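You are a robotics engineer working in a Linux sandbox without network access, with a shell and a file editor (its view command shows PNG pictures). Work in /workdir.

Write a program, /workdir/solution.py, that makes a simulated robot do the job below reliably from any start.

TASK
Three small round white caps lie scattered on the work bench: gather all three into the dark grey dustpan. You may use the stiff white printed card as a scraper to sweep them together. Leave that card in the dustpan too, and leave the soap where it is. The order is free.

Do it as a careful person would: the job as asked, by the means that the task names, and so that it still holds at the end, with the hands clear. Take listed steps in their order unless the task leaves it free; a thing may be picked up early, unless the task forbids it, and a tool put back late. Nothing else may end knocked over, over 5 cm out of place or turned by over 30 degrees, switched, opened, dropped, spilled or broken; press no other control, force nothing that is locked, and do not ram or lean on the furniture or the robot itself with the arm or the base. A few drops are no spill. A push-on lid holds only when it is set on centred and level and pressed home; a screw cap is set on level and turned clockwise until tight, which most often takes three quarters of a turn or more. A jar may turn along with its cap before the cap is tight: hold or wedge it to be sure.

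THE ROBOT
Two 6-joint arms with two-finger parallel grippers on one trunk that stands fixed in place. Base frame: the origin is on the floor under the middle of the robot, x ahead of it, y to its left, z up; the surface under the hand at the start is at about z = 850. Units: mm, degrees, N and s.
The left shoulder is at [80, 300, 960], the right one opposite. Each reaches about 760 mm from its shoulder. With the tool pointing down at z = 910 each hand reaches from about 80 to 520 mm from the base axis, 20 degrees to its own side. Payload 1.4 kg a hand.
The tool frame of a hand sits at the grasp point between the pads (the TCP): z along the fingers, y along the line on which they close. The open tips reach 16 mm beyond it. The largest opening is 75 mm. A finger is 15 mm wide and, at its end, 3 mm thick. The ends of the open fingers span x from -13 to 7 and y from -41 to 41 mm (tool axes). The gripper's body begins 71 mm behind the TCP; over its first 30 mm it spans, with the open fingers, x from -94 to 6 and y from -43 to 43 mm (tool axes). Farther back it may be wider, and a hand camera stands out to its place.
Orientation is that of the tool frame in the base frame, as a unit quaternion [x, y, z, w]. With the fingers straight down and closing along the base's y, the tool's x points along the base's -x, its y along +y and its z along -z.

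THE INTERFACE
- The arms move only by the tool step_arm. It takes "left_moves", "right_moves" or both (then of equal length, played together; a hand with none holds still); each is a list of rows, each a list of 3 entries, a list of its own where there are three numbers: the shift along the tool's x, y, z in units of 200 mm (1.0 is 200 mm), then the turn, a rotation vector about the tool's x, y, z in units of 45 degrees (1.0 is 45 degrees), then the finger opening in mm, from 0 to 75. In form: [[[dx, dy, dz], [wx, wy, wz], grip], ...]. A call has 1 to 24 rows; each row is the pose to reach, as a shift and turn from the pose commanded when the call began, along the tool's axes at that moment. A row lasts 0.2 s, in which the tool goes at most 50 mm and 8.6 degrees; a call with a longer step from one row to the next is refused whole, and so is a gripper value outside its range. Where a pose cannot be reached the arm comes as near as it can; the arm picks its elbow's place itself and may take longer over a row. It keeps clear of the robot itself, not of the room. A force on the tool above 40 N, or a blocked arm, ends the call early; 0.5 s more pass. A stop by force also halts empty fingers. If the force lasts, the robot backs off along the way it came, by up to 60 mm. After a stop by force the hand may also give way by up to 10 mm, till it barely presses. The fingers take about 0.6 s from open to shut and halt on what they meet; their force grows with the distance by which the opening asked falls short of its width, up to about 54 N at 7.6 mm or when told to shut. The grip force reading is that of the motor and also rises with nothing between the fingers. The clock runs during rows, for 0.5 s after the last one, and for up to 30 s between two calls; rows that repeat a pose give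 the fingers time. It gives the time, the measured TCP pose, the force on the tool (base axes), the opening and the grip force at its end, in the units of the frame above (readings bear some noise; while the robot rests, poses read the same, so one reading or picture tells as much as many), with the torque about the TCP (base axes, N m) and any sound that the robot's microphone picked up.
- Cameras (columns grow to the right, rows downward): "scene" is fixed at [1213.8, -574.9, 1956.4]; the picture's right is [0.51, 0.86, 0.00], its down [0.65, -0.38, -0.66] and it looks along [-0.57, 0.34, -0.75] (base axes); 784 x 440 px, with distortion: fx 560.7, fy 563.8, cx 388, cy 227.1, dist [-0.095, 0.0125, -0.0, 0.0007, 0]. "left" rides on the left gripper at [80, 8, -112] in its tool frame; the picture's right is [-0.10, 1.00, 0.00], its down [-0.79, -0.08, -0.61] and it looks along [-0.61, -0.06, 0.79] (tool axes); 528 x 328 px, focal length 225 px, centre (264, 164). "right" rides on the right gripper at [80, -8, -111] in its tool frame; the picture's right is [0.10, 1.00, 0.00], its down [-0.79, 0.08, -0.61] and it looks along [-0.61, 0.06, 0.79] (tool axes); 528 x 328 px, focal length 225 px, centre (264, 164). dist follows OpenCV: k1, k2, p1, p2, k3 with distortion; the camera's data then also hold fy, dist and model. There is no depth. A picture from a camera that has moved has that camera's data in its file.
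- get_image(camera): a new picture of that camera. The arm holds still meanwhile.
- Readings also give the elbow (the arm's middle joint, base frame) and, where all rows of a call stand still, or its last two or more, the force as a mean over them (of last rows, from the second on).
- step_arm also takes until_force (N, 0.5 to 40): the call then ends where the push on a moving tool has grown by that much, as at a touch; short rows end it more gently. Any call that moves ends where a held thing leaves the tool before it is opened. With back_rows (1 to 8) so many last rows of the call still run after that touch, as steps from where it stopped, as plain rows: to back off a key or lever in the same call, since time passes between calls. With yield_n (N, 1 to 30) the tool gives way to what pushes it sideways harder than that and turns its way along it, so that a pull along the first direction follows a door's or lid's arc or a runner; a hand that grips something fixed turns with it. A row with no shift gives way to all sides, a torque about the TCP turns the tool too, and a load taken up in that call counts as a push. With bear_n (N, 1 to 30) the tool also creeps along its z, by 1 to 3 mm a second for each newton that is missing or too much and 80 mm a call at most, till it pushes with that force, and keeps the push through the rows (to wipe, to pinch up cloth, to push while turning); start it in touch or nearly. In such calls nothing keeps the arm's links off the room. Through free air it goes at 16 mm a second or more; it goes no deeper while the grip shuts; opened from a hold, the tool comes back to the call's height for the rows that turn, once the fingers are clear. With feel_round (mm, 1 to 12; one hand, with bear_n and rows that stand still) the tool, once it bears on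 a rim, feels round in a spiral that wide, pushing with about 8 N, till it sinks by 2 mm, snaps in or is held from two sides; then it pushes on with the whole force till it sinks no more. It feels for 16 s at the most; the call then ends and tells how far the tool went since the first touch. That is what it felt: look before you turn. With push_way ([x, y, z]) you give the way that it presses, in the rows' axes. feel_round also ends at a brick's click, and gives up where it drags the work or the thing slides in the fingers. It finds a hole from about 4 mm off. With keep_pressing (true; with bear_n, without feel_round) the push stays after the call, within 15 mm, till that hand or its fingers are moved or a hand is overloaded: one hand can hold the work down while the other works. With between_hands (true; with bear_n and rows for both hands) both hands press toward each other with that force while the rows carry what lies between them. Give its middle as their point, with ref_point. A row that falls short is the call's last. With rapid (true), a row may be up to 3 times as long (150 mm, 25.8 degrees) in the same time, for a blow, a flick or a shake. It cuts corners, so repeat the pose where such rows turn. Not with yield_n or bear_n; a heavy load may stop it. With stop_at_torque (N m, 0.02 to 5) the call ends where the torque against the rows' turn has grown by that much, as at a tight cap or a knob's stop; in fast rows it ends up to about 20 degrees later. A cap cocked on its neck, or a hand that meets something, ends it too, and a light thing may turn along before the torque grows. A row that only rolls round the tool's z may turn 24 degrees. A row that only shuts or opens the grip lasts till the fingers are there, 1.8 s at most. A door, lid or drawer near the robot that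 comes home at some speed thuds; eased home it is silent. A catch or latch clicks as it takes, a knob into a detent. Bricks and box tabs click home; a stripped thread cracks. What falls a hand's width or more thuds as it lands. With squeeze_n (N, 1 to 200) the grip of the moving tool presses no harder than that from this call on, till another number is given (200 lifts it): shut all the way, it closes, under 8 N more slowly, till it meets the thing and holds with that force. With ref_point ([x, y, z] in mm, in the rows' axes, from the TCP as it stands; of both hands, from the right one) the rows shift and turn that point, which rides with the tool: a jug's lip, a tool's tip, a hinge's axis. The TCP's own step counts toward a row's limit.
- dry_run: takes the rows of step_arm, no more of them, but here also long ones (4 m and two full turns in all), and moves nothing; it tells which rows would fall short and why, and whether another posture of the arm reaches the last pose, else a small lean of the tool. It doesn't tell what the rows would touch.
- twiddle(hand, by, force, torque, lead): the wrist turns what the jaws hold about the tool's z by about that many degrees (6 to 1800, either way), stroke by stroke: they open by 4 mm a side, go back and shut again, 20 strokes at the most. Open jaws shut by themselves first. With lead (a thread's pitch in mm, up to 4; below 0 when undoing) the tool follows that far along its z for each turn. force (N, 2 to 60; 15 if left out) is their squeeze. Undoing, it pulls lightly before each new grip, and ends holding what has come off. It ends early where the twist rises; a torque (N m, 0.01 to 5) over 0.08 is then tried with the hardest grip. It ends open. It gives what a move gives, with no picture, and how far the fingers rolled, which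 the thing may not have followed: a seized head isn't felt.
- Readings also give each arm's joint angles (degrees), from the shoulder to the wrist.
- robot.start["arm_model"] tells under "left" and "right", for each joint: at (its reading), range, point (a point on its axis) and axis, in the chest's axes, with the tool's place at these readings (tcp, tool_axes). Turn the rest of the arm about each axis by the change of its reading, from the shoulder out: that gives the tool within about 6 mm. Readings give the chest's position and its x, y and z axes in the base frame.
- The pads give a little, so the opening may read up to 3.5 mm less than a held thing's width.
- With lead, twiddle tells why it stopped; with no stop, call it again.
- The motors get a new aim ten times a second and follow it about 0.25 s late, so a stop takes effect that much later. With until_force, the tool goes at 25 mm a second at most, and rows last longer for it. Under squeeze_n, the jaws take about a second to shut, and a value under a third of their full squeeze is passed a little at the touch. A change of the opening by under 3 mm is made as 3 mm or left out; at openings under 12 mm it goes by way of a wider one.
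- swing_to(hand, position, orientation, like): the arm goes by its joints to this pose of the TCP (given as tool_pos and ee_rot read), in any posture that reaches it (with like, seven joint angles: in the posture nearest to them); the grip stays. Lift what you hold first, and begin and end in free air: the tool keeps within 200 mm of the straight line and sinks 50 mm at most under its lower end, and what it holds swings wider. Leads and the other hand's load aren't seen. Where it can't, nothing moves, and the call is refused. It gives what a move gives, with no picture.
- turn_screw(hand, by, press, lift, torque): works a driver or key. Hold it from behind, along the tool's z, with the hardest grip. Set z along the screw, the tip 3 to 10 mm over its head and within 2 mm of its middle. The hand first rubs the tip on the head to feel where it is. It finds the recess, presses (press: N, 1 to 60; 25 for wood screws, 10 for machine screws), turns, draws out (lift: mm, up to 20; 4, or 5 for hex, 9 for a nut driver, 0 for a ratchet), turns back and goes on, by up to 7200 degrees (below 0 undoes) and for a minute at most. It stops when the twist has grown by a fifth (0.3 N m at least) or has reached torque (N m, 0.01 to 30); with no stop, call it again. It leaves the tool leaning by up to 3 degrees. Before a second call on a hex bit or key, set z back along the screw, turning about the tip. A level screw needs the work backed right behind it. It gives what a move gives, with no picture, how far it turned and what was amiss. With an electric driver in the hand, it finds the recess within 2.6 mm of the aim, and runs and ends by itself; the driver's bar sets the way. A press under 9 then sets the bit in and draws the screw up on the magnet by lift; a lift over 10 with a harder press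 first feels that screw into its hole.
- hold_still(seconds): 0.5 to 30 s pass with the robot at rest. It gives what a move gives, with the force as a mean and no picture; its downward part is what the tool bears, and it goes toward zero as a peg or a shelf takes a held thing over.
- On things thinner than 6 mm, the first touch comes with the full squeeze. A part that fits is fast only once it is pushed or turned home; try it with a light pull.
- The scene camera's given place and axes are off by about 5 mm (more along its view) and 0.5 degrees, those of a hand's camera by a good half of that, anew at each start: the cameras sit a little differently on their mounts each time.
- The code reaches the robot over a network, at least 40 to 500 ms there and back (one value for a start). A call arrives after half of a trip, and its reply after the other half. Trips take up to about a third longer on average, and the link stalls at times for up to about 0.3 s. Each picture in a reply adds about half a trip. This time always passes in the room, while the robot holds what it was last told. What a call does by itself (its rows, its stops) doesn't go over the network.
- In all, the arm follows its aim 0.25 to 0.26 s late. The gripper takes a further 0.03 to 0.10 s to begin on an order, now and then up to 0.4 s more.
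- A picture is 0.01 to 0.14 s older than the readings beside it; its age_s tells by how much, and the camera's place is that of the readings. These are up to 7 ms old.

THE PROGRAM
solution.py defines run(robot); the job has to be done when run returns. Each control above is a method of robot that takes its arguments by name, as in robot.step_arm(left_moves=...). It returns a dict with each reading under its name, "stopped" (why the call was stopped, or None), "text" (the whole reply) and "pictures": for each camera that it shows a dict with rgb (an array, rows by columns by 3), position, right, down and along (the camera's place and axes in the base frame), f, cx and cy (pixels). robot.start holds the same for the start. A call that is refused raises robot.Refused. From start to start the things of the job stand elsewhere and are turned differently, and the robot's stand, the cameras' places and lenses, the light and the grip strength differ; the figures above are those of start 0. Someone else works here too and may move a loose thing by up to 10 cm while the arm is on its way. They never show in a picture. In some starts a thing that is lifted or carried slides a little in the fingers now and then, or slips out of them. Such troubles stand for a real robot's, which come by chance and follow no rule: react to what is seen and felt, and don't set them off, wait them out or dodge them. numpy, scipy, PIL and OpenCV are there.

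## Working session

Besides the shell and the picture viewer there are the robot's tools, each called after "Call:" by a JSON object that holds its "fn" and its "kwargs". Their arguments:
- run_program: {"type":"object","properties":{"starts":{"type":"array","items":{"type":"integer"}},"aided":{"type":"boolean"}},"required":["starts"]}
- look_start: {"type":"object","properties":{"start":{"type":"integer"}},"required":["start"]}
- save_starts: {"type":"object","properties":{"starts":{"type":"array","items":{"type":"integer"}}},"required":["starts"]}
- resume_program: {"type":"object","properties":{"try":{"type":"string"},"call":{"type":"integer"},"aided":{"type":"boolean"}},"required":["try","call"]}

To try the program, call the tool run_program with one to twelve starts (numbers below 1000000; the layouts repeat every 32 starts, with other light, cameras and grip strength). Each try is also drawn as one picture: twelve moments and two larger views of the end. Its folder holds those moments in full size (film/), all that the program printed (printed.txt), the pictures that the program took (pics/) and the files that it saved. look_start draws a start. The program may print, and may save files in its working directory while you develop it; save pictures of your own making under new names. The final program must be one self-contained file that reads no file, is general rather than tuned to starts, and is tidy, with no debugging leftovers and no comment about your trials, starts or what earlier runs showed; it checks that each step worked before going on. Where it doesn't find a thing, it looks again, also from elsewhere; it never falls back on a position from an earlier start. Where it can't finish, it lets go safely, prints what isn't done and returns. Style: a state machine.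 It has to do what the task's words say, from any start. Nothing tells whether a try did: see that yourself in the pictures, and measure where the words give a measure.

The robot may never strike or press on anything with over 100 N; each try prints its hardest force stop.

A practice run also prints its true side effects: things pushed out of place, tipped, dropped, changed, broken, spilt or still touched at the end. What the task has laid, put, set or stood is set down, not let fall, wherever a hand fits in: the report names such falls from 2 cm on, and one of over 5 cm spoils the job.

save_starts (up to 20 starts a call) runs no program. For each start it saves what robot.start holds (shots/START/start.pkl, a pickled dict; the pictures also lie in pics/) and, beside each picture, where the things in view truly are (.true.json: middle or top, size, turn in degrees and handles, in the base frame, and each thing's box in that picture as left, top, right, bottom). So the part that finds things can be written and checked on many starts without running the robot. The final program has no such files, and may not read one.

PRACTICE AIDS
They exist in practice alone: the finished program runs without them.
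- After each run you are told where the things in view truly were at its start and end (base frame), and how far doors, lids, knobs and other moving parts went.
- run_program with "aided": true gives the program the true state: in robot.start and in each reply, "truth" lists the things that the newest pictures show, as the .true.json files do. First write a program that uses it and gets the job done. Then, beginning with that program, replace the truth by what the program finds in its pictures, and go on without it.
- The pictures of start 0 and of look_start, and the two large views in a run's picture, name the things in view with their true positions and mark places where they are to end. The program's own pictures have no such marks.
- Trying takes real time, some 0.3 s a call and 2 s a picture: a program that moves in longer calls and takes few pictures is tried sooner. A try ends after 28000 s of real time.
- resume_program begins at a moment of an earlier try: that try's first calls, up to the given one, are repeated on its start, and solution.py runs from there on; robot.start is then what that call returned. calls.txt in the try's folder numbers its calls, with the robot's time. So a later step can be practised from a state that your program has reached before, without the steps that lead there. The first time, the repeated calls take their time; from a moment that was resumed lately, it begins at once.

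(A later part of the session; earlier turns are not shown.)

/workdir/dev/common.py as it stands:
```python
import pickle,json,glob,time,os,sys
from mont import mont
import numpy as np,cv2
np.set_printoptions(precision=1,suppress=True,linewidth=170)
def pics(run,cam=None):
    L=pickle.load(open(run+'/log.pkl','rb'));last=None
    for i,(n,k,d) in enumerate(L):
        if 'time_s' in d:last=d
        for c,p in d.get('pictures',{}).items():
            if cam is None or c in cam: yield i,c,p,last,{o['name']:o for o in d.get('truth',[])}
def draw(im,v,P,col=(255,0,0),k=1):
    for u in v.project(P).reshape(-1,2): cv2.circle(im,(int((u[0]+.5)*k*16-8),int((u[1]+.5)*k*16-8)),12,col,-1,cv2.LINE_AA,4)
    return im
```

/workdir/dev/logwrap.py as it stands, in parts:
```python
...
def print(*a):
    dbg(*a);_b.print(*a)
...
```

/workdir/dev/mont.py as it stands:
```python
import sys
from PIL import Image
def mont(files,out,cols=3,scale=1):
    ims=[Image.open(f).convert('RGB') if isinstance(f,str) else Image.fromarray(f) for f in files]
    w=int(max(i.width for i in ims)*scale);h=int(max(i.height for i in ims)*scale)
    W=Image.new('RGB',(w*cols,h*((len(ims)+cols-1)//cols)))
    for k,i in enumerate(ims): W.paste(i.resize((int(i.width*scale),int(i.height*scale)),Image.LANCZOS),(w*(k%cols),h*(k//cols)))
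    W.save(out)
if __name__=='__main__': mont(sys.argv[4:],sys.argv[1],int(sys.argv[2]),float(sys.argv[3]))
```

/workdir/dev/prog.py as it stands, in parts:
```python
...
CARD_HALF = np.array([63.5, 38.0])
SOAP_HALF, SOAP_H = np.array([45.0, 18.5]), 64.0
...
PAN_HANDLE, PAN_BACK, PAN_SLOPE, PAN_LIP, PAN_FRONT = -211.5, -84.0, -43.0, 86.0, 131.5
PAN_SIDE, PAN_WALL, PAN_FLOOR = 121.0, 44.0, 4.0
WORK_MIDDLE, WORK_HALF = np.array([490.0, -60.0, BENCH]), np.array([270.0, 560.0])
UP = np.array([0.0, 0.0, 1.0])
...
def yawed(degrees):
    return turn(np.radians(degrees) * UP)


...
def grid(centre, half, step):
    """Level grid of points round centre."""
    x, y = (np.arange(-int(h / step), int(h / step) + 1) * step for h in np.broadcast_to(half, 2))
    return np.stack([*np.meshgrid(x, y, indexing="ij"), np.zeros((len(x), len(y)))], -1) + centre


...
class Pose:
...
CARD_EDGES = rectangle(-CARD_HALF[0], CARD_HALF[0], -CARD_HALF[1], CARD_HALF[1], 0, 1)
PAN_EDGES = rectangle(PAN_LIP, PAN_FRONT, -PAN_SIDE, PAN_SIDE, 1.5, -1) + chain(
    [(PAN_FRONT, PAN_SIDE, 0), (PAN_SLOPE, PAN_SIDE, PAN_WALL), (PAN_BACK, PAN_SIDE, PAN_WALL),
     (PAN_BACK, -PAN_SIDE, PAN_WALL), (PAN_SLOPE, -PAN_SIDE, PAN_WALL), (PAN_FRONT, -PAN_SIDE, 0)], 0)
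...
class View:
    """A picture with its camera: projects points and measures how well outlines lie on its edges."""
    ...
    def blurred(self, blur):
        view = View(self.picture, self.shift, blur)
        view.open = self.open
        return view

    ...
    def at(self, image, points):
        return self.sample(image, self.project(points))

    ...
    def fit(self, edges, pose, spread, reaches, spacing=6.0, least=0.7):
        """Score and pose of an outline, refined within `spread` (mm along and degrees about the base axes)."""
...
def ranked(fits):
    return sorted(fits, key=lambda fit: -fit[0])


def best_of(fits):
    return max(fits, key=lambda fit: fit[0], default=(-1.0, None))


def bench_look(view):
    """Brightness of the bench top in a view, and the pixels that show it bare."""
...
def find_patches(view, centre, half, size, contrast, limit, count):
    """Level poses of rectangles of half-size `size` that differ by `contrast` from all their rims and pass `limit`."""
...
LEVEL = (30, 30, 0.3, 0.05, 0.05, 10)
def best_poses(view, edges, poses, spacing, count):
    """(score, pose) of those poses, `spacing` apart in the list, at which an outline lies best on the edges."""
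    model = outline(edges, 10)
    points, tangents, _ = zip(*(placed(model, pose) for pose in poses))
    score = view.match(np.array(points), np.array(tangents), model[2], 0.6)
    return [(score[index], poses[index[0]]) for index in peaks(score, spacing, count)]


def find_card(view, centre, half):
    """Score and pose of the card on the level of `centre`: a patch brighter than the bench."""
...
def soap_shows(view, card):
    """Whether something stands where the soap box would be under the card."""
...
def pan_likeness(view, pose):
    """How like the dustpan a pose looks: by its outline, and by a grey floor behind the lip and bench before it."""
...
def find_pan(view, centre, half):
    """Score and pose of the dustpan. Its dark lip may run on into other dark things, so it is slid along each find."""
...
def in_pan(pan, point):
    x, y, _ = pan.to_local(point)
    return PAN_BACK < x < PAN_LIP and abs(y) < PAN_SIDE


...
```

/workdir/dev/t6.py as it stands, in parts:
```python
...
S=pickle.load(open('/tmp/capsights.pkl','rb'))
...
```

View /tmp/m.png

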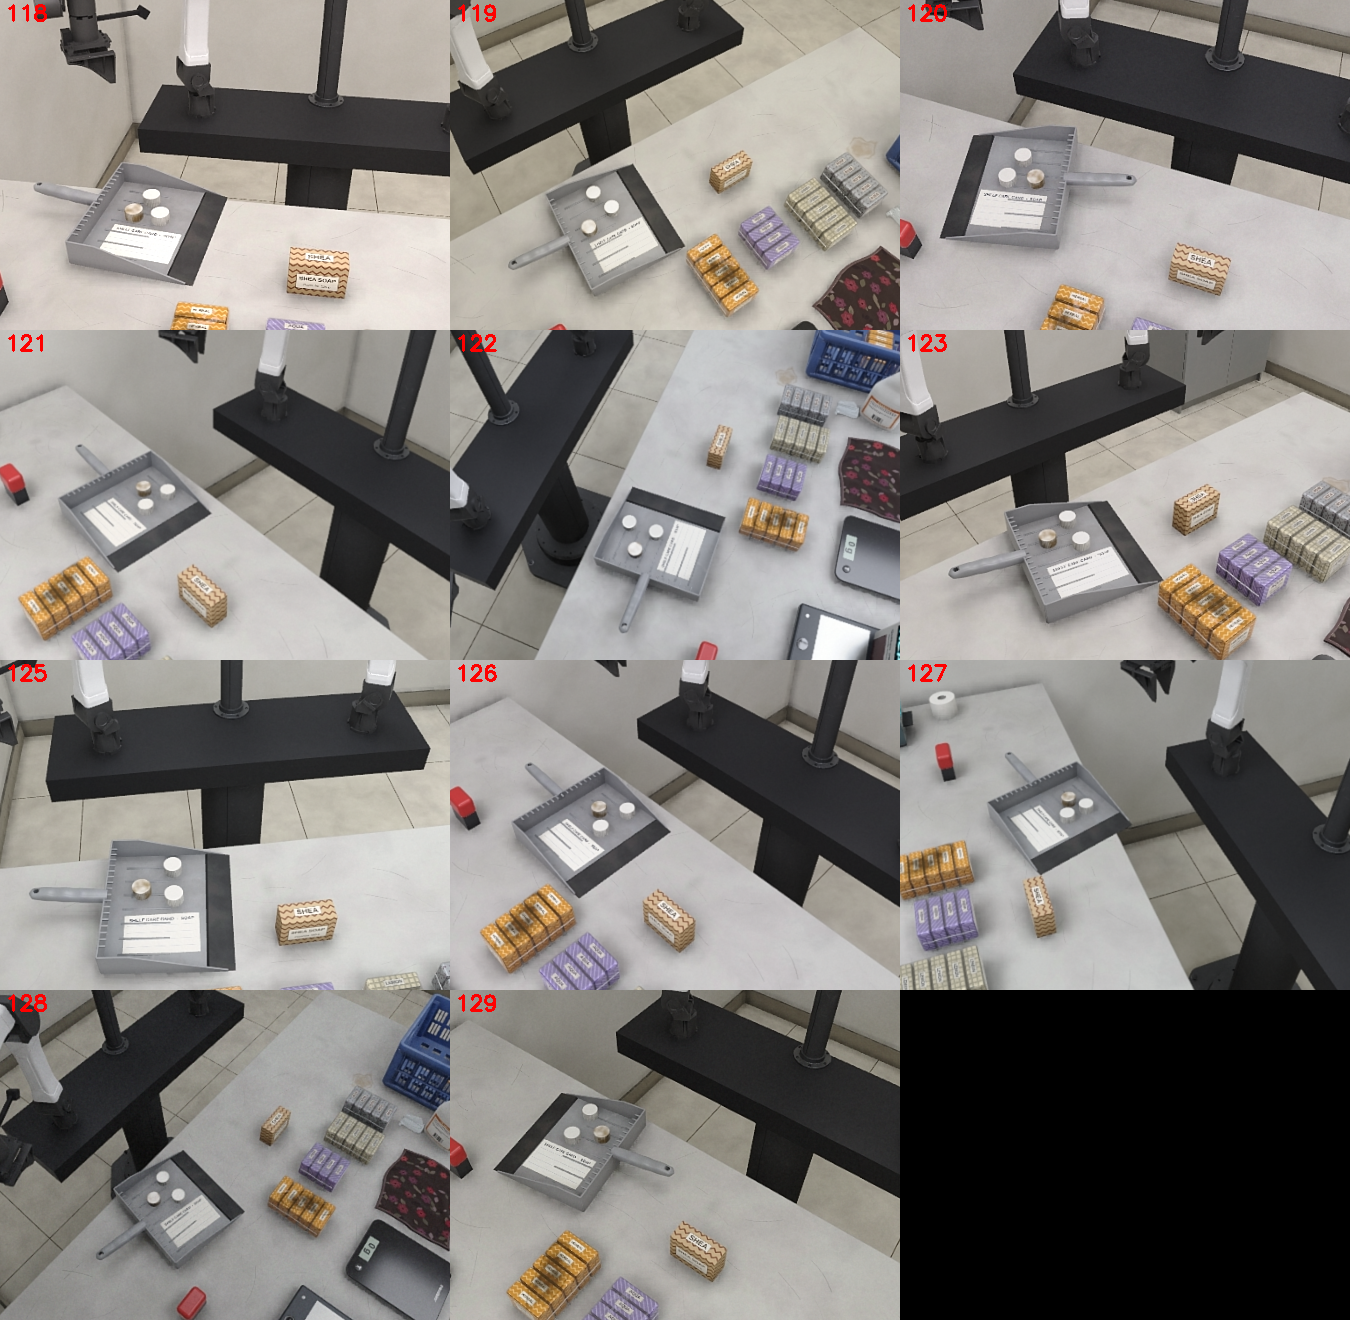

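Call:
{"fn": "run_program", "kwargs": {"starts": [130,131,132,133,134,135,136,137,138,139,140,141]}}

```text
start 130: the program ran to its end; ended at 184 s after 133 calls; force stops 0; side effects: none; picture: runs/027_start130/film.png
truly, at the start (base frame, mm): lime shampoo cap middle [410.0, 70.0, 860.0], turned 90.0 degrees; dustpan middle [486.0, -182.0, 882.0], turned 82.0 degrees; gummy bottle cap middle [560.0, 220.0, 860.0], turned 90.0 degrees; musk shampoo cap middle [430.0, 190.0, 860.0], turned 90.0 degrees; shelf care card middle [550.0, 80.0, 914.0], turned 90.0 degrees; shea soap box middle [550.0, 80.0, 882.0], turned 90.0 degrees; self-inking stamp middle [670.0, -420.0, 894.0], turned -90.0 degrees; stamp's sprung foot middle [670.0, -420.0, 869.0], slid to -0.0 (shut 0.0, open 12.0); dusty rose soap pack middle [730.0, 295.0, 879.0], turned 90.0 degrees; dusty lemon soap pack middle [740.0, 180.0, 878.0], turned 90.0 degrees; sticky herbal soap pack middle [730.0, -80.0, 878.0], turned 90.0 degrees; dusty aqua soap pack middle [720.0, 50.0, 878.0], turned 90.0 degrees
truly, at the end (base frame, mm): lime shampoo cap middle [477.0, -106.0, 864.0], turned 69.0 degrees; dustpan middle [484.0, -180.0, 882.0], turned 82.0 degrees; gummy bottle cap middle [452.0, -161.0, 863.0], turned 83.0 degrees; musk shampoo cap middle [409.0, -98.0, 864.0], turned 36.0 degrees; shelf care card middle [546.0, -132.0, 854.0], turned 82.0 degrees
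truly, parts that move: stamp's sprung foot slides from 0 (shut) to 12 (open) mm: -0 at the start, -0 to -0 on the way, -0 at the end; scan key slides from 0 (shut) to 2 (open) mm: -0 at the start, -0 to -0 on the way, -0 at the end; kitchen scale tare button slides from 0 (shut) to 2 (open) mm: -0 at the start, -0 to -0 on the way, -0 at the end
Done: the three caps and the card lie in the dustpan.

start 131: the program ran to its end; ended at 210 s after 124 calls; force stops 0; side effects: none; picture: runs/027_start131/film.png
truly, at the start (base frame, mm): lime shampoo cap middle [410.0, 70.0, 860.0], turned 90.0 degrees; dustpan middle [481.0, -204.0, 882.0], turned 77.0 degrees; gummy bottle cap middle [560.0, 220.0, 860.0], turned 90.0 degrees; musk shampoo cap middle [430.0, 190.0, 860.0], turned 90.0 degrees; shelf care card middle [550.0, 80.0, 914.0], turned 90.0 degrees; shea soap box middle [550.0, 80.0, 882.0], turned 90.0 degrees; dusty rose soap pack middle [730.0, 295.0, 879.0], turned 90.0 degrees; dusty lemon soap pack middle [740.0, 180.0, 878.0], turned 90.0 degrees; self-inking stamp middle [670.0, -420.0, 894.0], turned -90.0 degrees; stamp's sprung foot middle [670.0, -420.0, 869.0], slid to -0.0 (shut 0.0, open 12.0); dusty aqua soap pack middle [720.0, 50.0, 878.0], turned 90.0 degrees
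truly, at the end (base frame, mm): lime shampoo cap middle [479.0, -132.0, 864.0], turned 68.0 degrees; dustpan middle [481.0, -204.0, 882.0], turned 77.0 degrees; gummy bottle cap middle [467.0, -186.0, 864.0], turned 109.0 degrees; musk shampoo cap middle [422.0, -133.0, 864.0], turned 48.0 degrees; shelf care card middle [542.0, -164.0, 854.0], turned 78.0 degrees
truly, parts that move: stamp's sprung foot slides from 0 (shut) to 12 (open) mm: -0 at the start, -0 to -0 on the way, -0 at the end; scan key slides from 0 (shut) to 2 (open) mm: -0 at the start, -0 to -0 on the way, -0 at the end; kitchen scale tare button slides from 0 (shut) to 2 (open) mm: -0 at the start, -0 to -0 on the way, -0 at the end
Done: the three caps and the card lie in the dustpan.

start 132: the program ran to its end; ended at 172 s after 119 calls; force stops 0; side effects: none; picture: runs/027_start132/film.png
truly, at the start (base frame, mm): lime shampoo cap middle [360.0, 20.0, 860.0], turned 90.0 degrees; dustpan middle [424.0, -285.0, 882.0], turned 77.0 degrees; gummy bottle cap middle [510.0, 170.0, 860.0], turned 90.0 degrees; musk shampoo cap middle [380.0, 140.0, 860.0], turned 90.0 degrees; shelf care card middle [500.0, 30.0, 914.0], turned 90.0 degrees; shea soap box middle [500.0, 30.0, 882.0], turned 90.0 degrees; dusty rose soap pack middle [680.0, 245.0, 879.0], turned 90.0 degrees; sticky herbal soap pack middle [680.0, -130.0, 878.0], turned 90.0 degrees; dusty lemon soap pack middle [690.0, 130.0, 878.0], turned 90.0 degrees; self-inking stamp middle [620.0, -470.0, 894.0], turned -90.0 degrees; stamp's sprung foot middle [620.0, -470.0, 869.0], slid to -0.0 (shut 0.0, open 12.0); dusty aqua soap pack middle [670.0, 0.0, 878.0], turned 90.0 degrees; wad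 of shrink film middle [800.0, 303.0, 855.0], its own corners [[783.0, 291.0, 850.0], [818.0, 334.0, 858.0], [827.0, 312.0, 859.0], [775.0, 272.0, 852.0]], 24% lying open; scan key middle [800.0, -370.0, 879.0], slid to -0.0 (shut 0.0, open 2.0)
truly, at the end (base frame, mm): lime shampoo cap middle [423.0, -210.0, 864.0], turned 57.0 degrees; dustpan middle [423.0, -285.0, 882.0], turned 77.0 degrees; gummy bottle cap middle [390.0, -260.0, 864.0], turned 30.0 degrees; musk shampoo cap middle [357.0, -197.0, 864.0], turned 43.0 degrees; shelf care card middle [488.0, -241.0, 854.0], turned 74.0 degrees
truly, parts that move: stamp's sprung foot slides from 0 (shut) to 12 (open) mm: -0 at the start, -0 to -0 on the way, -0 at the end; scan key slides from 0 (shut) to 2 (open) mm: -0 at the start, -0 to -0 on the way, -0 at the end; kitchen scale tare button slides from 0 (shut) to 2 (open) mm: -0 at the start, -0 to -0 on the way, -0 at the end
Done: the three caps and the card lie in the dustpan.

start 133: the program ran to its end; ended at 168 s after 114 calls; force stops 0; side effects: none; picture: runs/027_start133/film.png
truly, at the start (base frame, mm): lime shampoo cap middle [360.0, 20.0, 860.0], turned 90.0 degrees; dustpan middle [449.0, -227.0, 882.0], turned -90.0 degrees; gummy bottle cap middle [510.0, 170.0, 860.0], turned 90.0 degrees; musk shampoo cap middle [380.0, 140.0, 860.0], turned 90.0 degrees; shelf care card middle [500.0, 30.0, 914.0], turned 90.0 degrees; self-inking stamp middle [620.0, -470.0, 894.0], turned -90.0 degrees; stamp's sprung foot middle [620.0, -470.0, 869.0], slid to -0.0 (shut 0.0, open 12.0); shea soap box middle [500.0, 30.0, 882.0], turned 90.0 degrees; dusty rose soap pack middle [680.0, 245.0, 879.0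], turned 90.0 degrees; sticky herbal soap pack middle [680.0, -130.0, 878.0], turned 90.0 degrees; dusty lemon soap pack middle [690.0, 130.0, 878.0], turned 90.0 degrees; dusty aqua soap pack middle [670.0, 0.0, 878.0], turned 90.0 degrees; scan key middle [800.0, -370.0, 879.0], slid to -0.0 (shut 0.0, open 2.0)
truly, at the end (base frame, mm): lime shampoo cap middle [430.0, -298.0, 864.0], turned 44.0 degrees; dustpan middle [449.0, -227.0, 882.0], turned -90.0 degrees; gummy bottle cap middle [399.0, -250.0, 864.0], turned 94.0 degrees; musk shampoo cap middle [365.0, -298.0, 864.0], turned 35.0 degrees; shelf care card middle [500.0, -287.0, 854.0], turned 90.0 degrees
truly, parts that move: stamp's sprung foot slides from 0 (shut) to 12 (open) mm: -0 at the start, -0 to -0 on the way, -0 at the end; scan key slides from 0 (shut) to 2 (open) mm: -0 at the start, -0 to -0 on the way, -0 at the end
Done: the three caps and the card lie in the dustpan.

start 134: the program ran to its end; ended at 224 s after 136 calls; force stops 0; side effects: none; picture: runs/027_start134/film.png
truly, at the start (base frame, mm): lime shampoo cap middle [460.0, 70.0, 860.0], turned 90.0 degrees; dustpan middle [503.0, -374.0, 882.0], turned 78.0 degrees; gummy bottle cap middle [610.0, 220.0, 860.0], turned 90.0 degrees; musk shampoo cap middle [480.0, 190.0, 860.0], turned 90.0 degrees; shelf care card middle [600.0, 80.0, 914.0], turned 90.0 degrees; shea soap box middle [600.0, 80.0, 882.0], turned 90.0 degrees; dusty rose soap pack middle [780.0, 295.0, 879.0], turned 90.0 degrees; dusty lemon soap pack middle [790.0, 180.0, 878.0], turned 90.0 degrees; self-inking stamp middle [720.0, -420.0, 894.0], turned -90.0 degrees; stamp's sprung foot middle [720.0, -420.0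, 869.0], slid to -0.0 (shut 0.0, open 12.0); dusty aqua soap pack middle [770.0, 50.0, 878.0], turned 90.0 degrees
truly, at the end (base frame, mm): lime shampoo cap middle [504.0, -302.0, 864.0], turned 45.0 degrees; dustpan middle [504.0, -375.0, 882.0], turned 79.0 degrees; gummy bottle cap middle [476.0, -353.0, 864.0], turned 41.0 degrees; musk shampoo cap middle [436.0, -290.0, 864.0], turned 33.0 degrees; shelf care card middle [566.0, -331.0, 854.0], turned 77.0 degrees
truly, parts that move: stamp's sprung foot slides from 0 (shut) to 12 (open) mm: -0 at the start, -0 to -0 on the way, -0 at the end; scan key slides from 0 (shut) to 2 (open) mm: -0 at the start, -0 to -0 on the way, -0 at the end; top pedestal drawer slides from 0 (shut) to 455 (open) mm: 0 at the start, 0 to 0 on the way, 0 at the end
Done: the three caps and the card lie in the dustpan.

start 135: the program ran to its end; ended at 237 s after 164 calls; force stops 0; side effects: none; picture: runs/027_start135/film.png
truly, at the start (base frame, mm): lime shampoo cap middle [410.0, 20.0, 860.0], turned 90.0 degrees; dustpan middle [454.0, -257.0, 882.0], turned 89.0 degrees; gummy bottle cap middle [560.0, 170.0, 860.0], turned 90.0 degrees; musk shampoo cap middle [430.0, 140.0, 860.0], turned 90.0 degrees; shelf care card middle [550.0, 30.0, 914.0], turned 90.0 degrees; shea soap box middle [550.0, 30.0, 882.0], turned 90.0 degrees; self-inking stamp middle [670.0, -470.0, 894.0], turned -90.0 degrees; stamp's sprung foot middle [670.0, -470.0, 869.0], slid to -0.0 (shut 0.0, open 12.0); dusty rose soap pack middle [730.0, 245.0, 879.0], turned 90.0 degrees; sticky herbal soap pack middle [730.0, -130.0, 878.0], turned 90.0 degrees; dusty lemon soap pack middle [740.0, 130.0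, 878.0], turned 90.0 degrees; dusty aqua soap pack middle [720.0, 0.0, 878.0], turned 90.0 degrees
truly, at the end (base frame, mm): lime shampoo cap middle [442.0, -189.0, 864.0], turned 62.0 degrees; dustpan middle [454.0, -257.0, 882.0], turned 89.0 degrees; gummy bottle cap middle [401.0, -234.0, 864.0], turned -58.0 degrees; musk shampoo cap middle [373.0, -187.0, 864.0], turned 33.0 degrees; shelf care card middle [502.0, -200.0, 854.0], turned 90.0 degrees
truly, parts that move: stamp's sprung foot slides from 0 (shut) to 12 (open) mm: -0 at the start, -0 to -0 on the way, -0 at the end; scan key slides from 0 (shut) to 2 (open) mm: -0 at the start, -0 to -0 on the way, -0 at the end
take_card: the card is not where it was
Done: the three caps and the card lie in the dustpan.

start 136: the program ran to its end; ended at 224 s after 142 calls; force stops 0; side effects: none; picture: runs/027_start136/film.png
truly, at the start (base frame, mm): lime shampoo cap middle [460.0, 170.0, 860.0], turned 90.0 degrees; dustpan middle [508.0, -281.0, 882.0], turned 73.0 degrees; gummy bottle cap middle [610.0, 320.0, 860.0], turned 90.0 degrees; musk shampoo cap middle [480.0, 290.0, 860.0], turned 90.0 degrees; shelf care card middle [600.0, 180.0, 914.0], turned 90.0 degrees; shea soap box middle [600.0, 180.0, 882.0], turned 90.0 degrees; dusty lemon soap pack middle [790.0, 280.0, 878.0], turned 90.0 degrees; dusty rose soap pack middle [780.0, 395.0, 879.0], turned 90.0 degrees; dusty aqua soap pack middle [770.0, 150.0, 878.0], turned 90.0 degrees; self-inking stamp middle [720.0, -320.0, 894.0], turned -90.0 degrees; stamp's sprung foot middle [720.0, -320.0, 869.0], slid to -0.0 (shut 0.0, open 12.0)
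truly, at the end (base frame, mm): lime shampoo cap middle [493.0, -200.0, 864.0], turned 53.0 degrees; dustpan middle [505.0, -281.0, 882.0], turned 73.0 degrees; gummy bottle cap middle [496.0, -261.0, 864.0], turned 90.0 degrees; musk shampoo cap middle [435.0, -220.0, 864.0], turned 11.0 degrees; shelf care card middle [559.0, -237.0, 854.0], turned 76.0 degrees
truly, parts that move: stamp's sprung foot slides from 0 (shut) to 12 (open) mm: -0 at the start, -0 to -0 on the way, -0 at the end; print key slides from 0 (shut) to 2 (open) mm: -0 at the start, -0 to -0 on the way, -0 at the end; top pedestal drawer slides from 0 (shut) to 455 (open) mm: 0 at the start, 0 to 0 on the way, 0 at the end
Done: the three caps and the card lie in the dustpan.

start 137: the program ran to its end; ended at 182 s after 116 calls; force stops 0; side effects: none; picture: runs/027_start137/film.png
truly, at the start (base frame, mm): lime shampoo cap middle [360.0, 20.0, 860.0], turned 90.0 degrees; dustpan middle [431.0, -234.0, 882.0], turned -95.0 degrees; gummy bottle cap middle [510.0, 170.0, 860.0], turned 90.0 degrees; musk shampoo cap middle [380.0, 140.0, 860.0], turned 90.0 degrees; shelf care card middle [500.0, 30.0, 914.0], turned 90.0 degrees; self-inking stamp middle [620.0, -470.0, 894.0], turned -90.0 degrees; stamp's sprung foot middle [620.0, -470.0, 869.0], slid to -0.0 (shut 0.0, open 12.0); dusty rose soap pack middle [680.0, 245.0, 879.0], turned 90.0 degrees; shea soap box middle [500.0, 30.0, 882.0], turned 90.0 degrees; sticky herbal soap pack middle [680.0, -130.0, 878.0], turned 90.0 degrees; dusty lemon soap pack middle [690.0, 130.0, 878.0], turned 90.0 degrees; dusty aqua soap pack middle [670.0, 0.0, 878.0], turned 90.0 degrees; scan key middle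 [800.0, -370.0, 879.0], slid to -0.0 (shut 0.0, open 2.0)
truly, at the end (base frame, mm): lime shampoo cap middle [407.0, -301.0, 864.0], turned 43.0 degrees; dustpan middle [432.0, -231.0, 882.0], turned -96.0 degrees; gummy bottle cap middle [381.0, -238.0, 863.0], turned 99.0 degrees; musk shampoo cap middle [344.0, -290.0, 864.0], turned 17.0 degrees; shelf care card middle [477.0, -294.0, 854.0], turned 84.0 degrees
truly, parts that move: stamp's sprung foot slides from 0 (shut) to 12 (open) mm: -0 at the start, -0 to -0 on the way, -0 at the end; scan key slides from 0 (shut) to 2 (open) mm: -0 at the start, -0 to -0 on the way, -0 at the end; kitchen scale tare button slides from 0 (shut) to 2 (open) mm: -0 at the start, -0 to -0 on the way, -0 at the end
Done: the three caps and the card lie in the dustpan.

start 138: the program ran to its end; ended at 181 s after 125 calls; force stops 0; side effects: none; picture: runs/027_start138/film.png
truly, at the start (base frame, mm): lime shampoo cap middle [410.0, -30.0, 860.0], turned 90.0 degrees; dustpan middle [473.0, -417.0, 882.0], turned 83.0 degrees; gummy bottle cap middle [560.0, 120.0, 860.0], turned 90.0 degrees; musk shampoo cap middle [430.0, 90.0, 860.0], turned 90.0 degrees; shelf care card middle [550.0, -20.0, 914.0], turned 90.0 degrees; shea soap box middle [550.0, -20.0, 882.0], turned 90.0 degrees; self-inking stamp middle [670.0, -520.0, 894.0], turned -90.0 degrees; stamp's sprung foot middle [670.0, -520.0, 869.0], slid to -0.0 (shut 0.0, open 12.0); dusty rose soap pack middle [730.0, 195.0, 879.0], turned 90.0 degrees; sticky herbal soap pack middle [730.0, -180.0, 878.0], turned 90.0 degrees; dusty aqua soap pack middle [720.0, -50.0, 878.0], turned 90.0 degrees; dusty lemon soap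 pack middle [740.0, 80.0, 878.0], turned 90.0 degrees
truly, at the end (base frame, mm): lime shampoo cap middle [466.0, -344.0, 864.0], turned 47.0 degrees; dustpan middle [474.0, -416.0, 882.0], turned 83.0 degrees; gummy bottle cap middle [434.0, -385.0, 864.0], turned -78.0 degrees; musk shampoo cap middle [400.0, -333.0, 864.0], turned 40.0 degrees; shelf care card middle [532.0, -369.0, 854.0], turned 83.0 degrees
truly, parts that move: stamp's sprung foot slides from 0 (shut) to 12 (open) mm: -0 at the start, -0 to -0 on the way, -0 at the end; top pedestal drawer slides from 0 (shut) to 455 (open) mm: 0 at the start, 0 to 0 on the way, 0 at the end
Done: the three caps and the card lie in the dustpan.

start 139: the program ran to its end; ended at 176 s after 122 calls; force stops 0; side effects: none; picture: runs/027_start139/film.png
truly, at the start (base frame, mm): lime shampoo cap middle [410.0, -30.0, 860.0], turned 90.0 degrees; dustpan middle [500.0, -358.0, 882.0], turned 90.0 degrees; gummy bottle cap middle [560.0, 120.0, 860.0], turned 90.0 degrees; musk shampoo cap middle [430.0, 90.0, 860.0], turned 90.0 degrees; shelf care card middle [550.0, -20.0, 914.0], turned 90.0 degrees; shea soap box middle [550.0, -20.0, 882.0], turned 90.0 degrees; sticky herbal soap pack middle [730.0, -180.0, 878.0], turned 90.0 degrees; dusty rose soap pack middle [730.0, 195.0, 879.0], turned 90.0 degrees; self-inking stamp middle [670.0, -520.0, 894.0], turned -90.0 degrees; stamp's sprung foot middle [670.0, -520.0, 869.0], slid to -0.0 (shut 0.0, open 12.0); dusty aqua soap pack middle [720.0, -50.0, 878.0], turned 90.0 degrees; dusty lemon soap pack middle [740.0, 80.0, 878.0], turned 90.0 degrees
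truly, at the end (base frame, mm): lime shampoo cap middle [482.0, -288.0, 864.0], turned 52.0 degrees; dustpan middle [500.0, -358.0, 882.0], turned 90.0 degrees; gummy bottle cap middle [449.0, -342.0, 864.0], turned -1.0 degrees; musk shampoo cap middle [416.0, -292.0, 864.0], turned 48.0 degrees; shelf care card middle [551.0, -303.0, 854.0], turned 90.0 degrees
truly, parts that move: stamp's sprung foot slides from 0 (shut) to 12 (open) mm: -0 at the start, -0 to -0 on the way, -0 at the end; scan key slides from 0 (shut) to 2 (open) mm: -0 at the start, -0 to -0 on the way, -0 at the end; kitchen scale tare button slides from 0 (shut) to 2 (open) mm: -0 at the start, -0 to -0 on the way, -0 at the end
Done: the three caps and the card lie in the dustpan.

start 140: the program ran to its end; ended at 184 s after 128 calls; force stops 0; side effects: none; picture: runs/027_start140/film.png
truly, at the start (base frame, mm): lime shampoo cap middle [410.0, 20.0, 860.0], turned 90.0 degrees; dustpan middle [500.0, -308.0, 882.0], turned 90.0 degrees; gummy bottle cap middle [560.0, 170.0, 860.0], turned 90.0 degrees; musk shampoo cap middle [430.0, 140.0, 860.0], turned 90.0 degrees; shelf care card middle [550.0, 30.0, 914.0], turned 90.0 degrees; shea soap box middle [550.0, 30.0, 882.0], turned 90.0 degrees; self-inking stamp middle [670.0, -470.0, 894.0], turned -90.0 degrees; stamp's sprung foot middle [670.0, -470.0, 869.0], slid to -0.0 (shut 0.0, open 12.0); dusty rose soap pack middle [730.0, 245.0, 879.0], turned 90.0 degrees; sticky herbal soap pack middle [730.0, -130.0, 878.0], turned 90.0 degrees; dusty lemon soap pack middle [740.0, 130.0, 878.0], turned 90.0 degrees; dusty aqua soap pack middle [720.0, 0.0, 878.0], turned 90.0 degrees
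truly, at the end (base frame, mm): lime shampoo cap middle [483.0, -234.0, 864.0], turned 56.0 degrees; dustpan middle [498.0, -309.0, 882.0], turned 90.0 degrees; gummy bottle cap middle [486.0, -289.0, 864.0], turned -43.0 degrees; musk shampoo cap middle [429.0, -252.0, 864.0], turned 55.0 degrees; shelf care card middle [549.0, -253.0, 854.0], turned 88.0 degrees
truly, parts that move: stamp's sprung foot slides from 0 (shut) to 12 (open) mm: -0 at the start, -0 to -0 on the way, -0 at the end; scan key slides from 0 (shut) to 2 (open) mm: -0 at the start, -0 to -0 on the way, -0 at the end; top pedestal drawer slides from 0 (shut) to 455 (open) mm: 0 at the start, 0 to 0 on the way, 0 at the end
Done: the three caps and the card lie in the dustpan.

start 141: the program ran to its end; ended at 217 s after 136 calls; force stops 0; side effects: none; picture: runs/027_start141/film.png
truly, at the start (base frame, mm): lime shampoo cap middle [460.0, 70.0, 860.0], turned 90.0 degrees; dustpan middle [508.0, -245.0, 882.0], turned -87.0 degrees; gummy bottle cap middle [610.0, 220.0, 860.0], turned 90.0 degrees; musk shampoo cap middle [480.0, 190.0, 860.0], turned 90.0 degrees; shelf care card middle [600.0, 80.0, 914.0], turned 90.0 degrees; shea soap box middle [600.0, 80.0, 882.0], turned 90.0 degrees; dusty rose soap pack middle [780.0, 295.0, 879.0], turned 90.0 degrees; dusty lemon soap pack middle [790.0, 180.0, 878.0], turned 90.0 degrees; self-inking stamp middle [720.0, -420.0, 894.0], turned -90.0 degrees; stamp's sprung foot middle [720.0, -420.0, 869.0], slid to -0.0 (shut 0.0, open 12.0)
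truly, at the end (base frame, mm): lime shampoo cap middle [494.0, -320.0, 864.0], turned 46.0 degrees; dustpan middle [503.0, -249.0, 882.0], turned -86.0 degrees; gummy bottle cap middle [440.0, -274.0, 864.0], turned 106.0 degrees; musk shampoo cap middle [420.0, -323.0, 864.0], turned -15.0 degrees; shelf care card middle [561.0, -301.0, 854.0], turned 93.0 degrees
truly, parts that move: stamp's sprung foot slides from 0 (shut) to 12 (open) mm: -0 at the start, -0 to -0 on the way, -0 at the end
Done: the three caps and the card lie in the dustpan.
```

```bash
cd /workdir/runs/027_start135; head -42 calls.txt | cut -c1-110; ls pics | grep png | head -16 | tr '\n' ' '
```

```text
1 1.8 s step_arm
2 3.4 s swing_to
3 3.5 s get_image
4 5.5 s step_arm
5 7.1 s swing_to
6 7.2 s get_image
7 7.5 s get_image
8 13.5 s swing_to
9 14.6 s step_arm
10 14.8 s get_image
11 16.7 s step_arm
12 16.9 s get_image
13 18.6 s step_arm
14 20.2 s step_arm
15 20.4 s get_image
16 22.7 s step_arm
17 24.6 s step_arm
18 24.8 s get_image
19 25.1 s get_image
20 26.3 s step_arm
21 29.2 s step_arm
22 29.3 s get_image
23 31.3 s step_arm
24 33.2 s step_arm
25 35.6 s step_arm
26 37.5 s step_arm
27 39.2 s step_arm
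28 41.1 s swing_to
29 41.2 s get_image
30 44.5 s swing_to
31 46.6 s step_arm
32 46.8 s get_image
33 48.8 s swing_to
34 49.9 s step_arm
35 50.0 s get_image
36 52.4 s swing_to
37 53.7 s step_arm
38 53.8 s get_image
39 56.2 s swing_to
40 57.3 s step_arm
41 57.4 s get_image
42 60.0 s swing_to
000_left.png 000_right.png 000_scene.png 003_right.png 007_left.png 008_scene.png 012_right.png 014_right.png 018_right.png 022_scene.png 023_scene.png 026_scene.png 035_scene.png 039_right.png 042_right.png 046_right.png 
```

```bash
cd /workdir/dev; python3 - <<'E'
import cv2,numpy as np
p='../runs/027_start135/pics/'
ims=[]
for n in ['008_scene','018_right','022_scene','023_scene','026_scene','035_scene','039_right','042_right','046_right']:
    im=cv2.imread(p+n+'.png')
    im=im[60:388,130:658].copy() if 'scene' in n else im
    cv2.putText(im,n,(5,20),0,.7,(0,0,255),2);ims.append(im)
cv2.imwrite('/tmp/m.png',np.vstack([np.hstack(ims[i:i+3]) for i in range(0,9,3)]))
E
```

```text
(no output)
```

View /tmp/m.png

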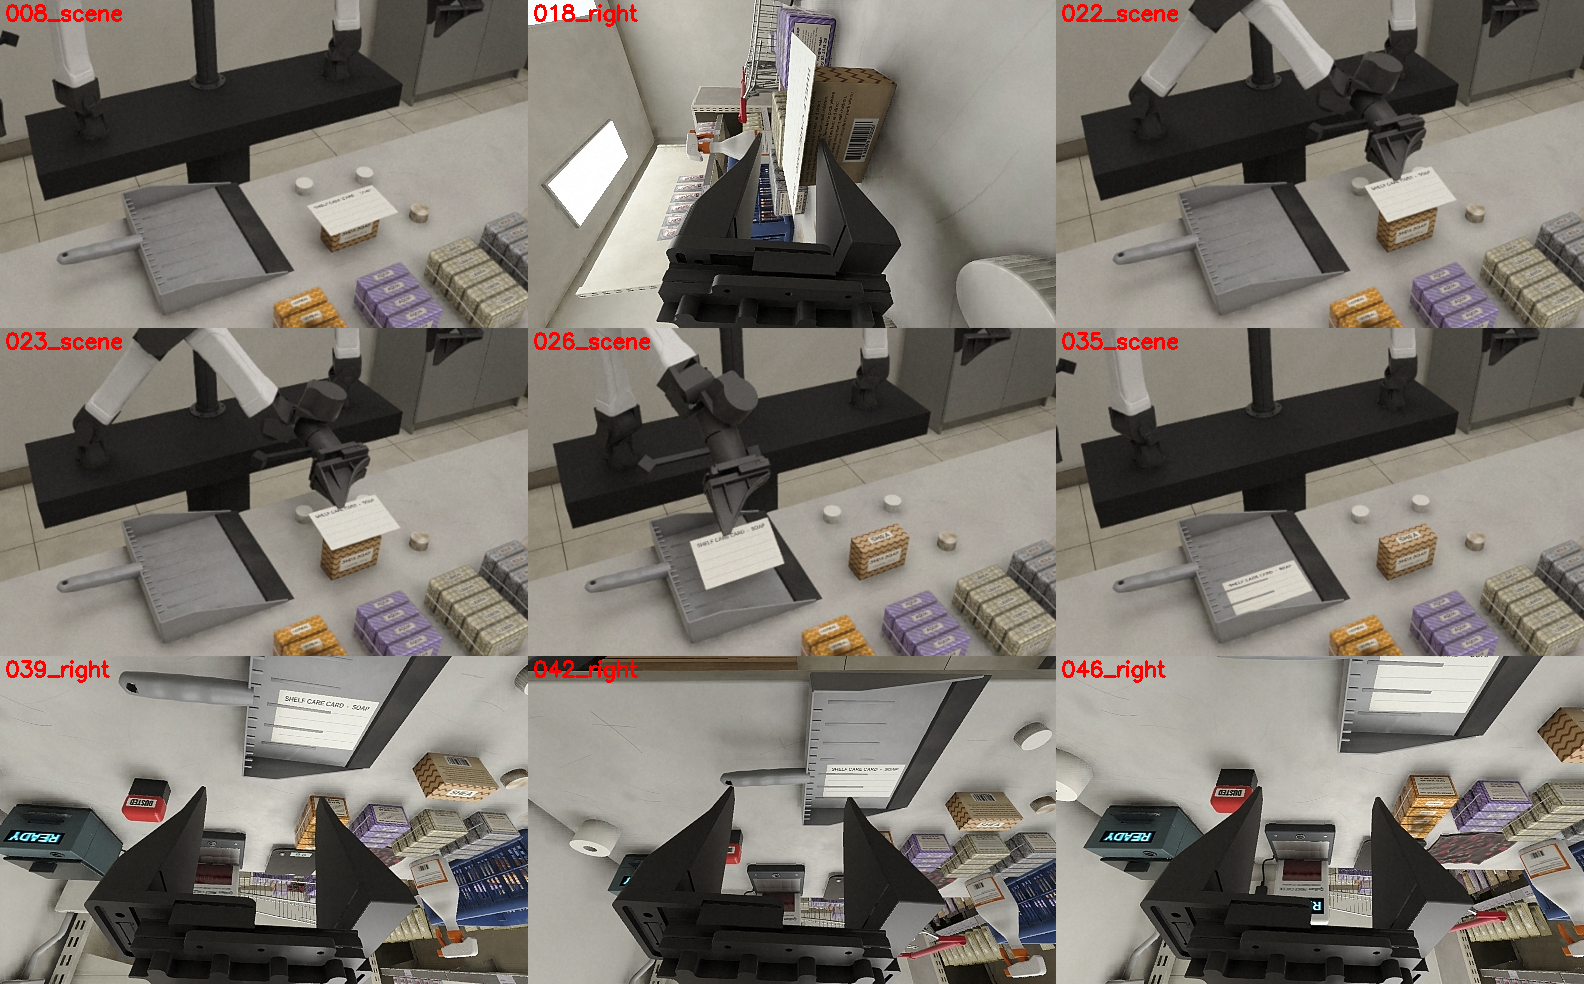

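```bash
cd /workdir/dev; cat > t32.py <<'E'
from prog import *
from common import *
def load(p):
    d=json.load(open(p+'.json'));d['rgb']=cv2.imread(p+'.png')[...,::-1].copy()
    d['position']=np.array(d['position']);return d
if __name__=='__main__':
  p='../runs/027_start135/pics/'
  print(json.load(open(p+'035_scene.json')).keys())
  v=View(load(p+'035_scene'));s,pan=find_pan(v,WORK_MIDDLE,WORK_HALF);print('pan',s,pan.p,pan.yaw)
  lvl=bench_look(v)[0];print('bench',lvl,'card',np.median(v.at(v.grey,grid([502,-200,854],(25,50),5))),'floor',np.median(v.at(v.grey,grid([420,-200,854],(25,50),5))))
  for z in(2,SOAP_H):
    s,c=find_card(v,WORK_MIDDLE+z*UP,WORK_HALF);print(z,s,c.p,c.yaw,in_pan(pan,c.p),soap_shows(v,c))
    print([(q.p[:2],round(q.yaw)) for q in find_patches(v,WORK_MIDDLE+z*UP,WORK_HALF,CARD_HALF,.12,lvl+.08,8)])
  s,c=v.fit(CARD_EDGES,Pose([502,-200,852],yawed(90)),LEVEL,(8,5,3,2,1.5));print(s,c.p,c.yaw)
E
python3 t32.py; sed -n 42,75p ../runs/027_start135/calls.txt | cut -d' ' -f1,4 | tr '\n' ' '
```

```text
dict_keys(['position', 'right', 'down', 'along', 'f', 'cx', 'cy', 'fy', 'dist', 'model', 'age_s'])
pan 0.6562541001287898 [ 444.6 -216.4  850.1] 85.9076711439232
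bench 5.19659 card 5.3971205 floor 4.976548
2 0.9367194535663831 [ 494.7 -199.8  852.1] 90.33799162890146 True False
[(array([ 494., -200.]), 90), (array([ 490., -172.]), 5), (array([ 494., -228.]), 55), (array([598., 100.]), 135), (array([594., 132.]), 45), (array([446., -40.]), 15), (array([410., -44.]), 170), (array([474., -28.]), 135)]
64.0 0.45511209582407347 [472.9 -77.2 914. ] -0.5598266353833308 False False
[(array([ 550., -216.]), 85), (array([646.,  52.]), 135), (array([ 522., -204.]), 165), (array([486., -72.]), 10), (array([ 550., -244.]), 60), (array([650.,  96.]), 75), (array([514., -76.]), 10), (array([462.,  20.]), 15)]
0.9387938371068522 [ 494.8 -199.8  852.1] 90.40319038203651
42 swing_to 43 step_arm 44 get_image 45 step_arm 46 get_image 47 step_arm 48 get_image 49 step_arm 50 step_arm 51 get_image 52 step_arm 53 step_arm 54 get_image 55 get_image 56 step_arm 57 step_arm 58 step_arm 59 step_arm 60 get_image 61 step_arm 62 swing_to 63 get_image 64 swing_to 65 step_arm 66 get_image 67 step_arm 68 get_image 69 step_arm 70 get_image 71 step_arm 72 get_image 73 step_arm 74 get_image 75 step_arm 
```

```bash
cd /workdir/dev; cat > t33.py <<'E'
from t32 import *
from multiprocessing import Pool
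def guesses_of(view, centre, half,skews):
    size = np.array([(PAN_FRONT - PAN_LIP) / 2, PAN_SIDE])
    soft, guesses = view.blurred(1.5), []
    for lip in find_patches(view, centre, half, size, -0.5, bench_look(view)[0] - 0.7, 6):
        for yaw in (0, 180):
            poses = [lip @ Pose([0, slide, 0], yawed(yaw + skew)) @ Pose([shift - (PAN_FRONT + PAN_LIP) / 2, 0, 0])
                     for slide in range(-120, 121, 8) for skew in skews for shift in (-6, 0, 6)]
            guesses += best_poses(soft, PAN_EDGES, poses, 9*len(skews), 2)
    return [g for _,g in ranked(guesses)[:6]]
def one(f):
    v=View(load(f));out=[]
    for skews in((-3,0,3),(-6,-3,0,3,6)):
      G=guesses_of(v,WORK_MIDDLE,WORK_HALF,skews)
      for reaches in((3,2,1.5),(6,4,3,2,1.5)):
        fits=[v.fit(PAN_EDGES,g,LEVEL,reaches,10)[1] for g in G]
        s,p=best_of((pan_likeness(v,p),p) for p in fits if p.p[0]>220)
        out.append((s,*p.p[:2],p.yaw) if p else (0,0,0,0))
    return out
if __name__=='__main__':
  F=[]
  for r in sorted(glob.glob('../runs/02[2-7]_*')):
    C=[l.split()[-1] for l in open(r+'/calls.txt')];S=sorted(glob.glob(r+'/pics/*_scene.png'))
    if len(S)>4:F+=[S[1][:-4],S[-1][:-4]]+[S[5][:-4]]*('027' in r or '026' in r)
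  print(len(F))
  R=np.array(Pool(2).map(one,F));pickle.dump((F,R),open('/tmp/pan.pkl','wb'))
  np.set_printoptions(precision=2)
  best=R[:,:,0].max(1)
  for k in range(4):print(k,np.percentile(R[:,k,0],[0,1,2,5,10,50]),'worse by .08:',(R[:,k,0]<best-.08).sum())
  for i in np.argsort((R[:,:,0]-best[:,None]).min(1))[:10]:print(F[i][8:],R[i,:,0],R[i,:,3].round(1))
E
time OMP_NUM_THREADS=1 timeout 560 python3 t33.py
```

```text
161
0 [0.   0.32 0.7  0.92 0.95 1.03] worse by .08: 2
1 [0.   0.33 0.85 0.93 0.95 1.02] worse by .08: 0
2 [0.   0.32 0.86 0.93 0.95 1.03] worse by .08: 0
3 [0.   0.33 0.85 0.94 0.95 1.02] worse by .08: 0
027_start135/pics/035_scene [0.66 0.96 0.93 0.97] [85.9 88.9 88.8 89. ]
027_start135/pics/191_scene [0.86 0.96 0.95 0.96] [87.1 89.  88.9 89. ]
026_start129/pics/036_scene [0.99 1.   1.04 1.  ] [-79.5 -79.5 -80.1 -79.5]
026_start129/pics/008_scene [1.03 1.   1.04 0.99] [-80.4 -79.5 -80.1 -79.4]
022_start94/pics/008_scene [1.04 1.04 1.09 1.04] [89.5 89.5 89.5 89.5]
022_start90/pics/161_scene [1.06 1.01 1.04 1.01] [89.4 90.  89.9 89.9]
027_start135/pics/008_scene [0.97 0.94 0.93 0.95] [89.4 89.  88.9 89. ]
023_start104/pics/008_scene [1.03 0.99 1.01 1.  ] [73.  73.3 73.1 73.3]
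027_start140/pics/034_scene [0.93 0.94 0.96 0.94] [89.6 89.7 90.3 89.7]
027_start137/pics/139_scene [0.87 0.84 0.86 0.84] [-95.6 -96.1 -96.  -96.1]
real	3m39.279s
user	6m53.058s
sys	0m3.620s
```

```bash
cd /workdir/dev; python3 - <<'E'
import pickle,numpy as np,cv2
F,R=pickle.load(open('/tmp/pan.pkl','rb'))
ims=[]
for i in np.argsort(R[:,3,0])[:4]:
    print(F[i],R[i,:,0].round(2));ims.append(cv2.resize(cv2.imread(F[i]+'.png'),None,fx=.7,fy=.7))
cv2.imwrite('/tmp/m.png',np.vstack([np.hstack(ims[:2]),np.hstack(ims[2:])]))
E
```

```text
../runs/026_start123/pics/033_scene [0. 0. 0. 0.]
../runs/026_start128/pics/035_scene [0.32 0.32 0.32 0.32]
../runs/027_start139/pics/032_scene [0.32 0.34 0.32 0.34]
../runs/027_start137/pics/139_scene [0.87 0.84 0.86 0.84]
```

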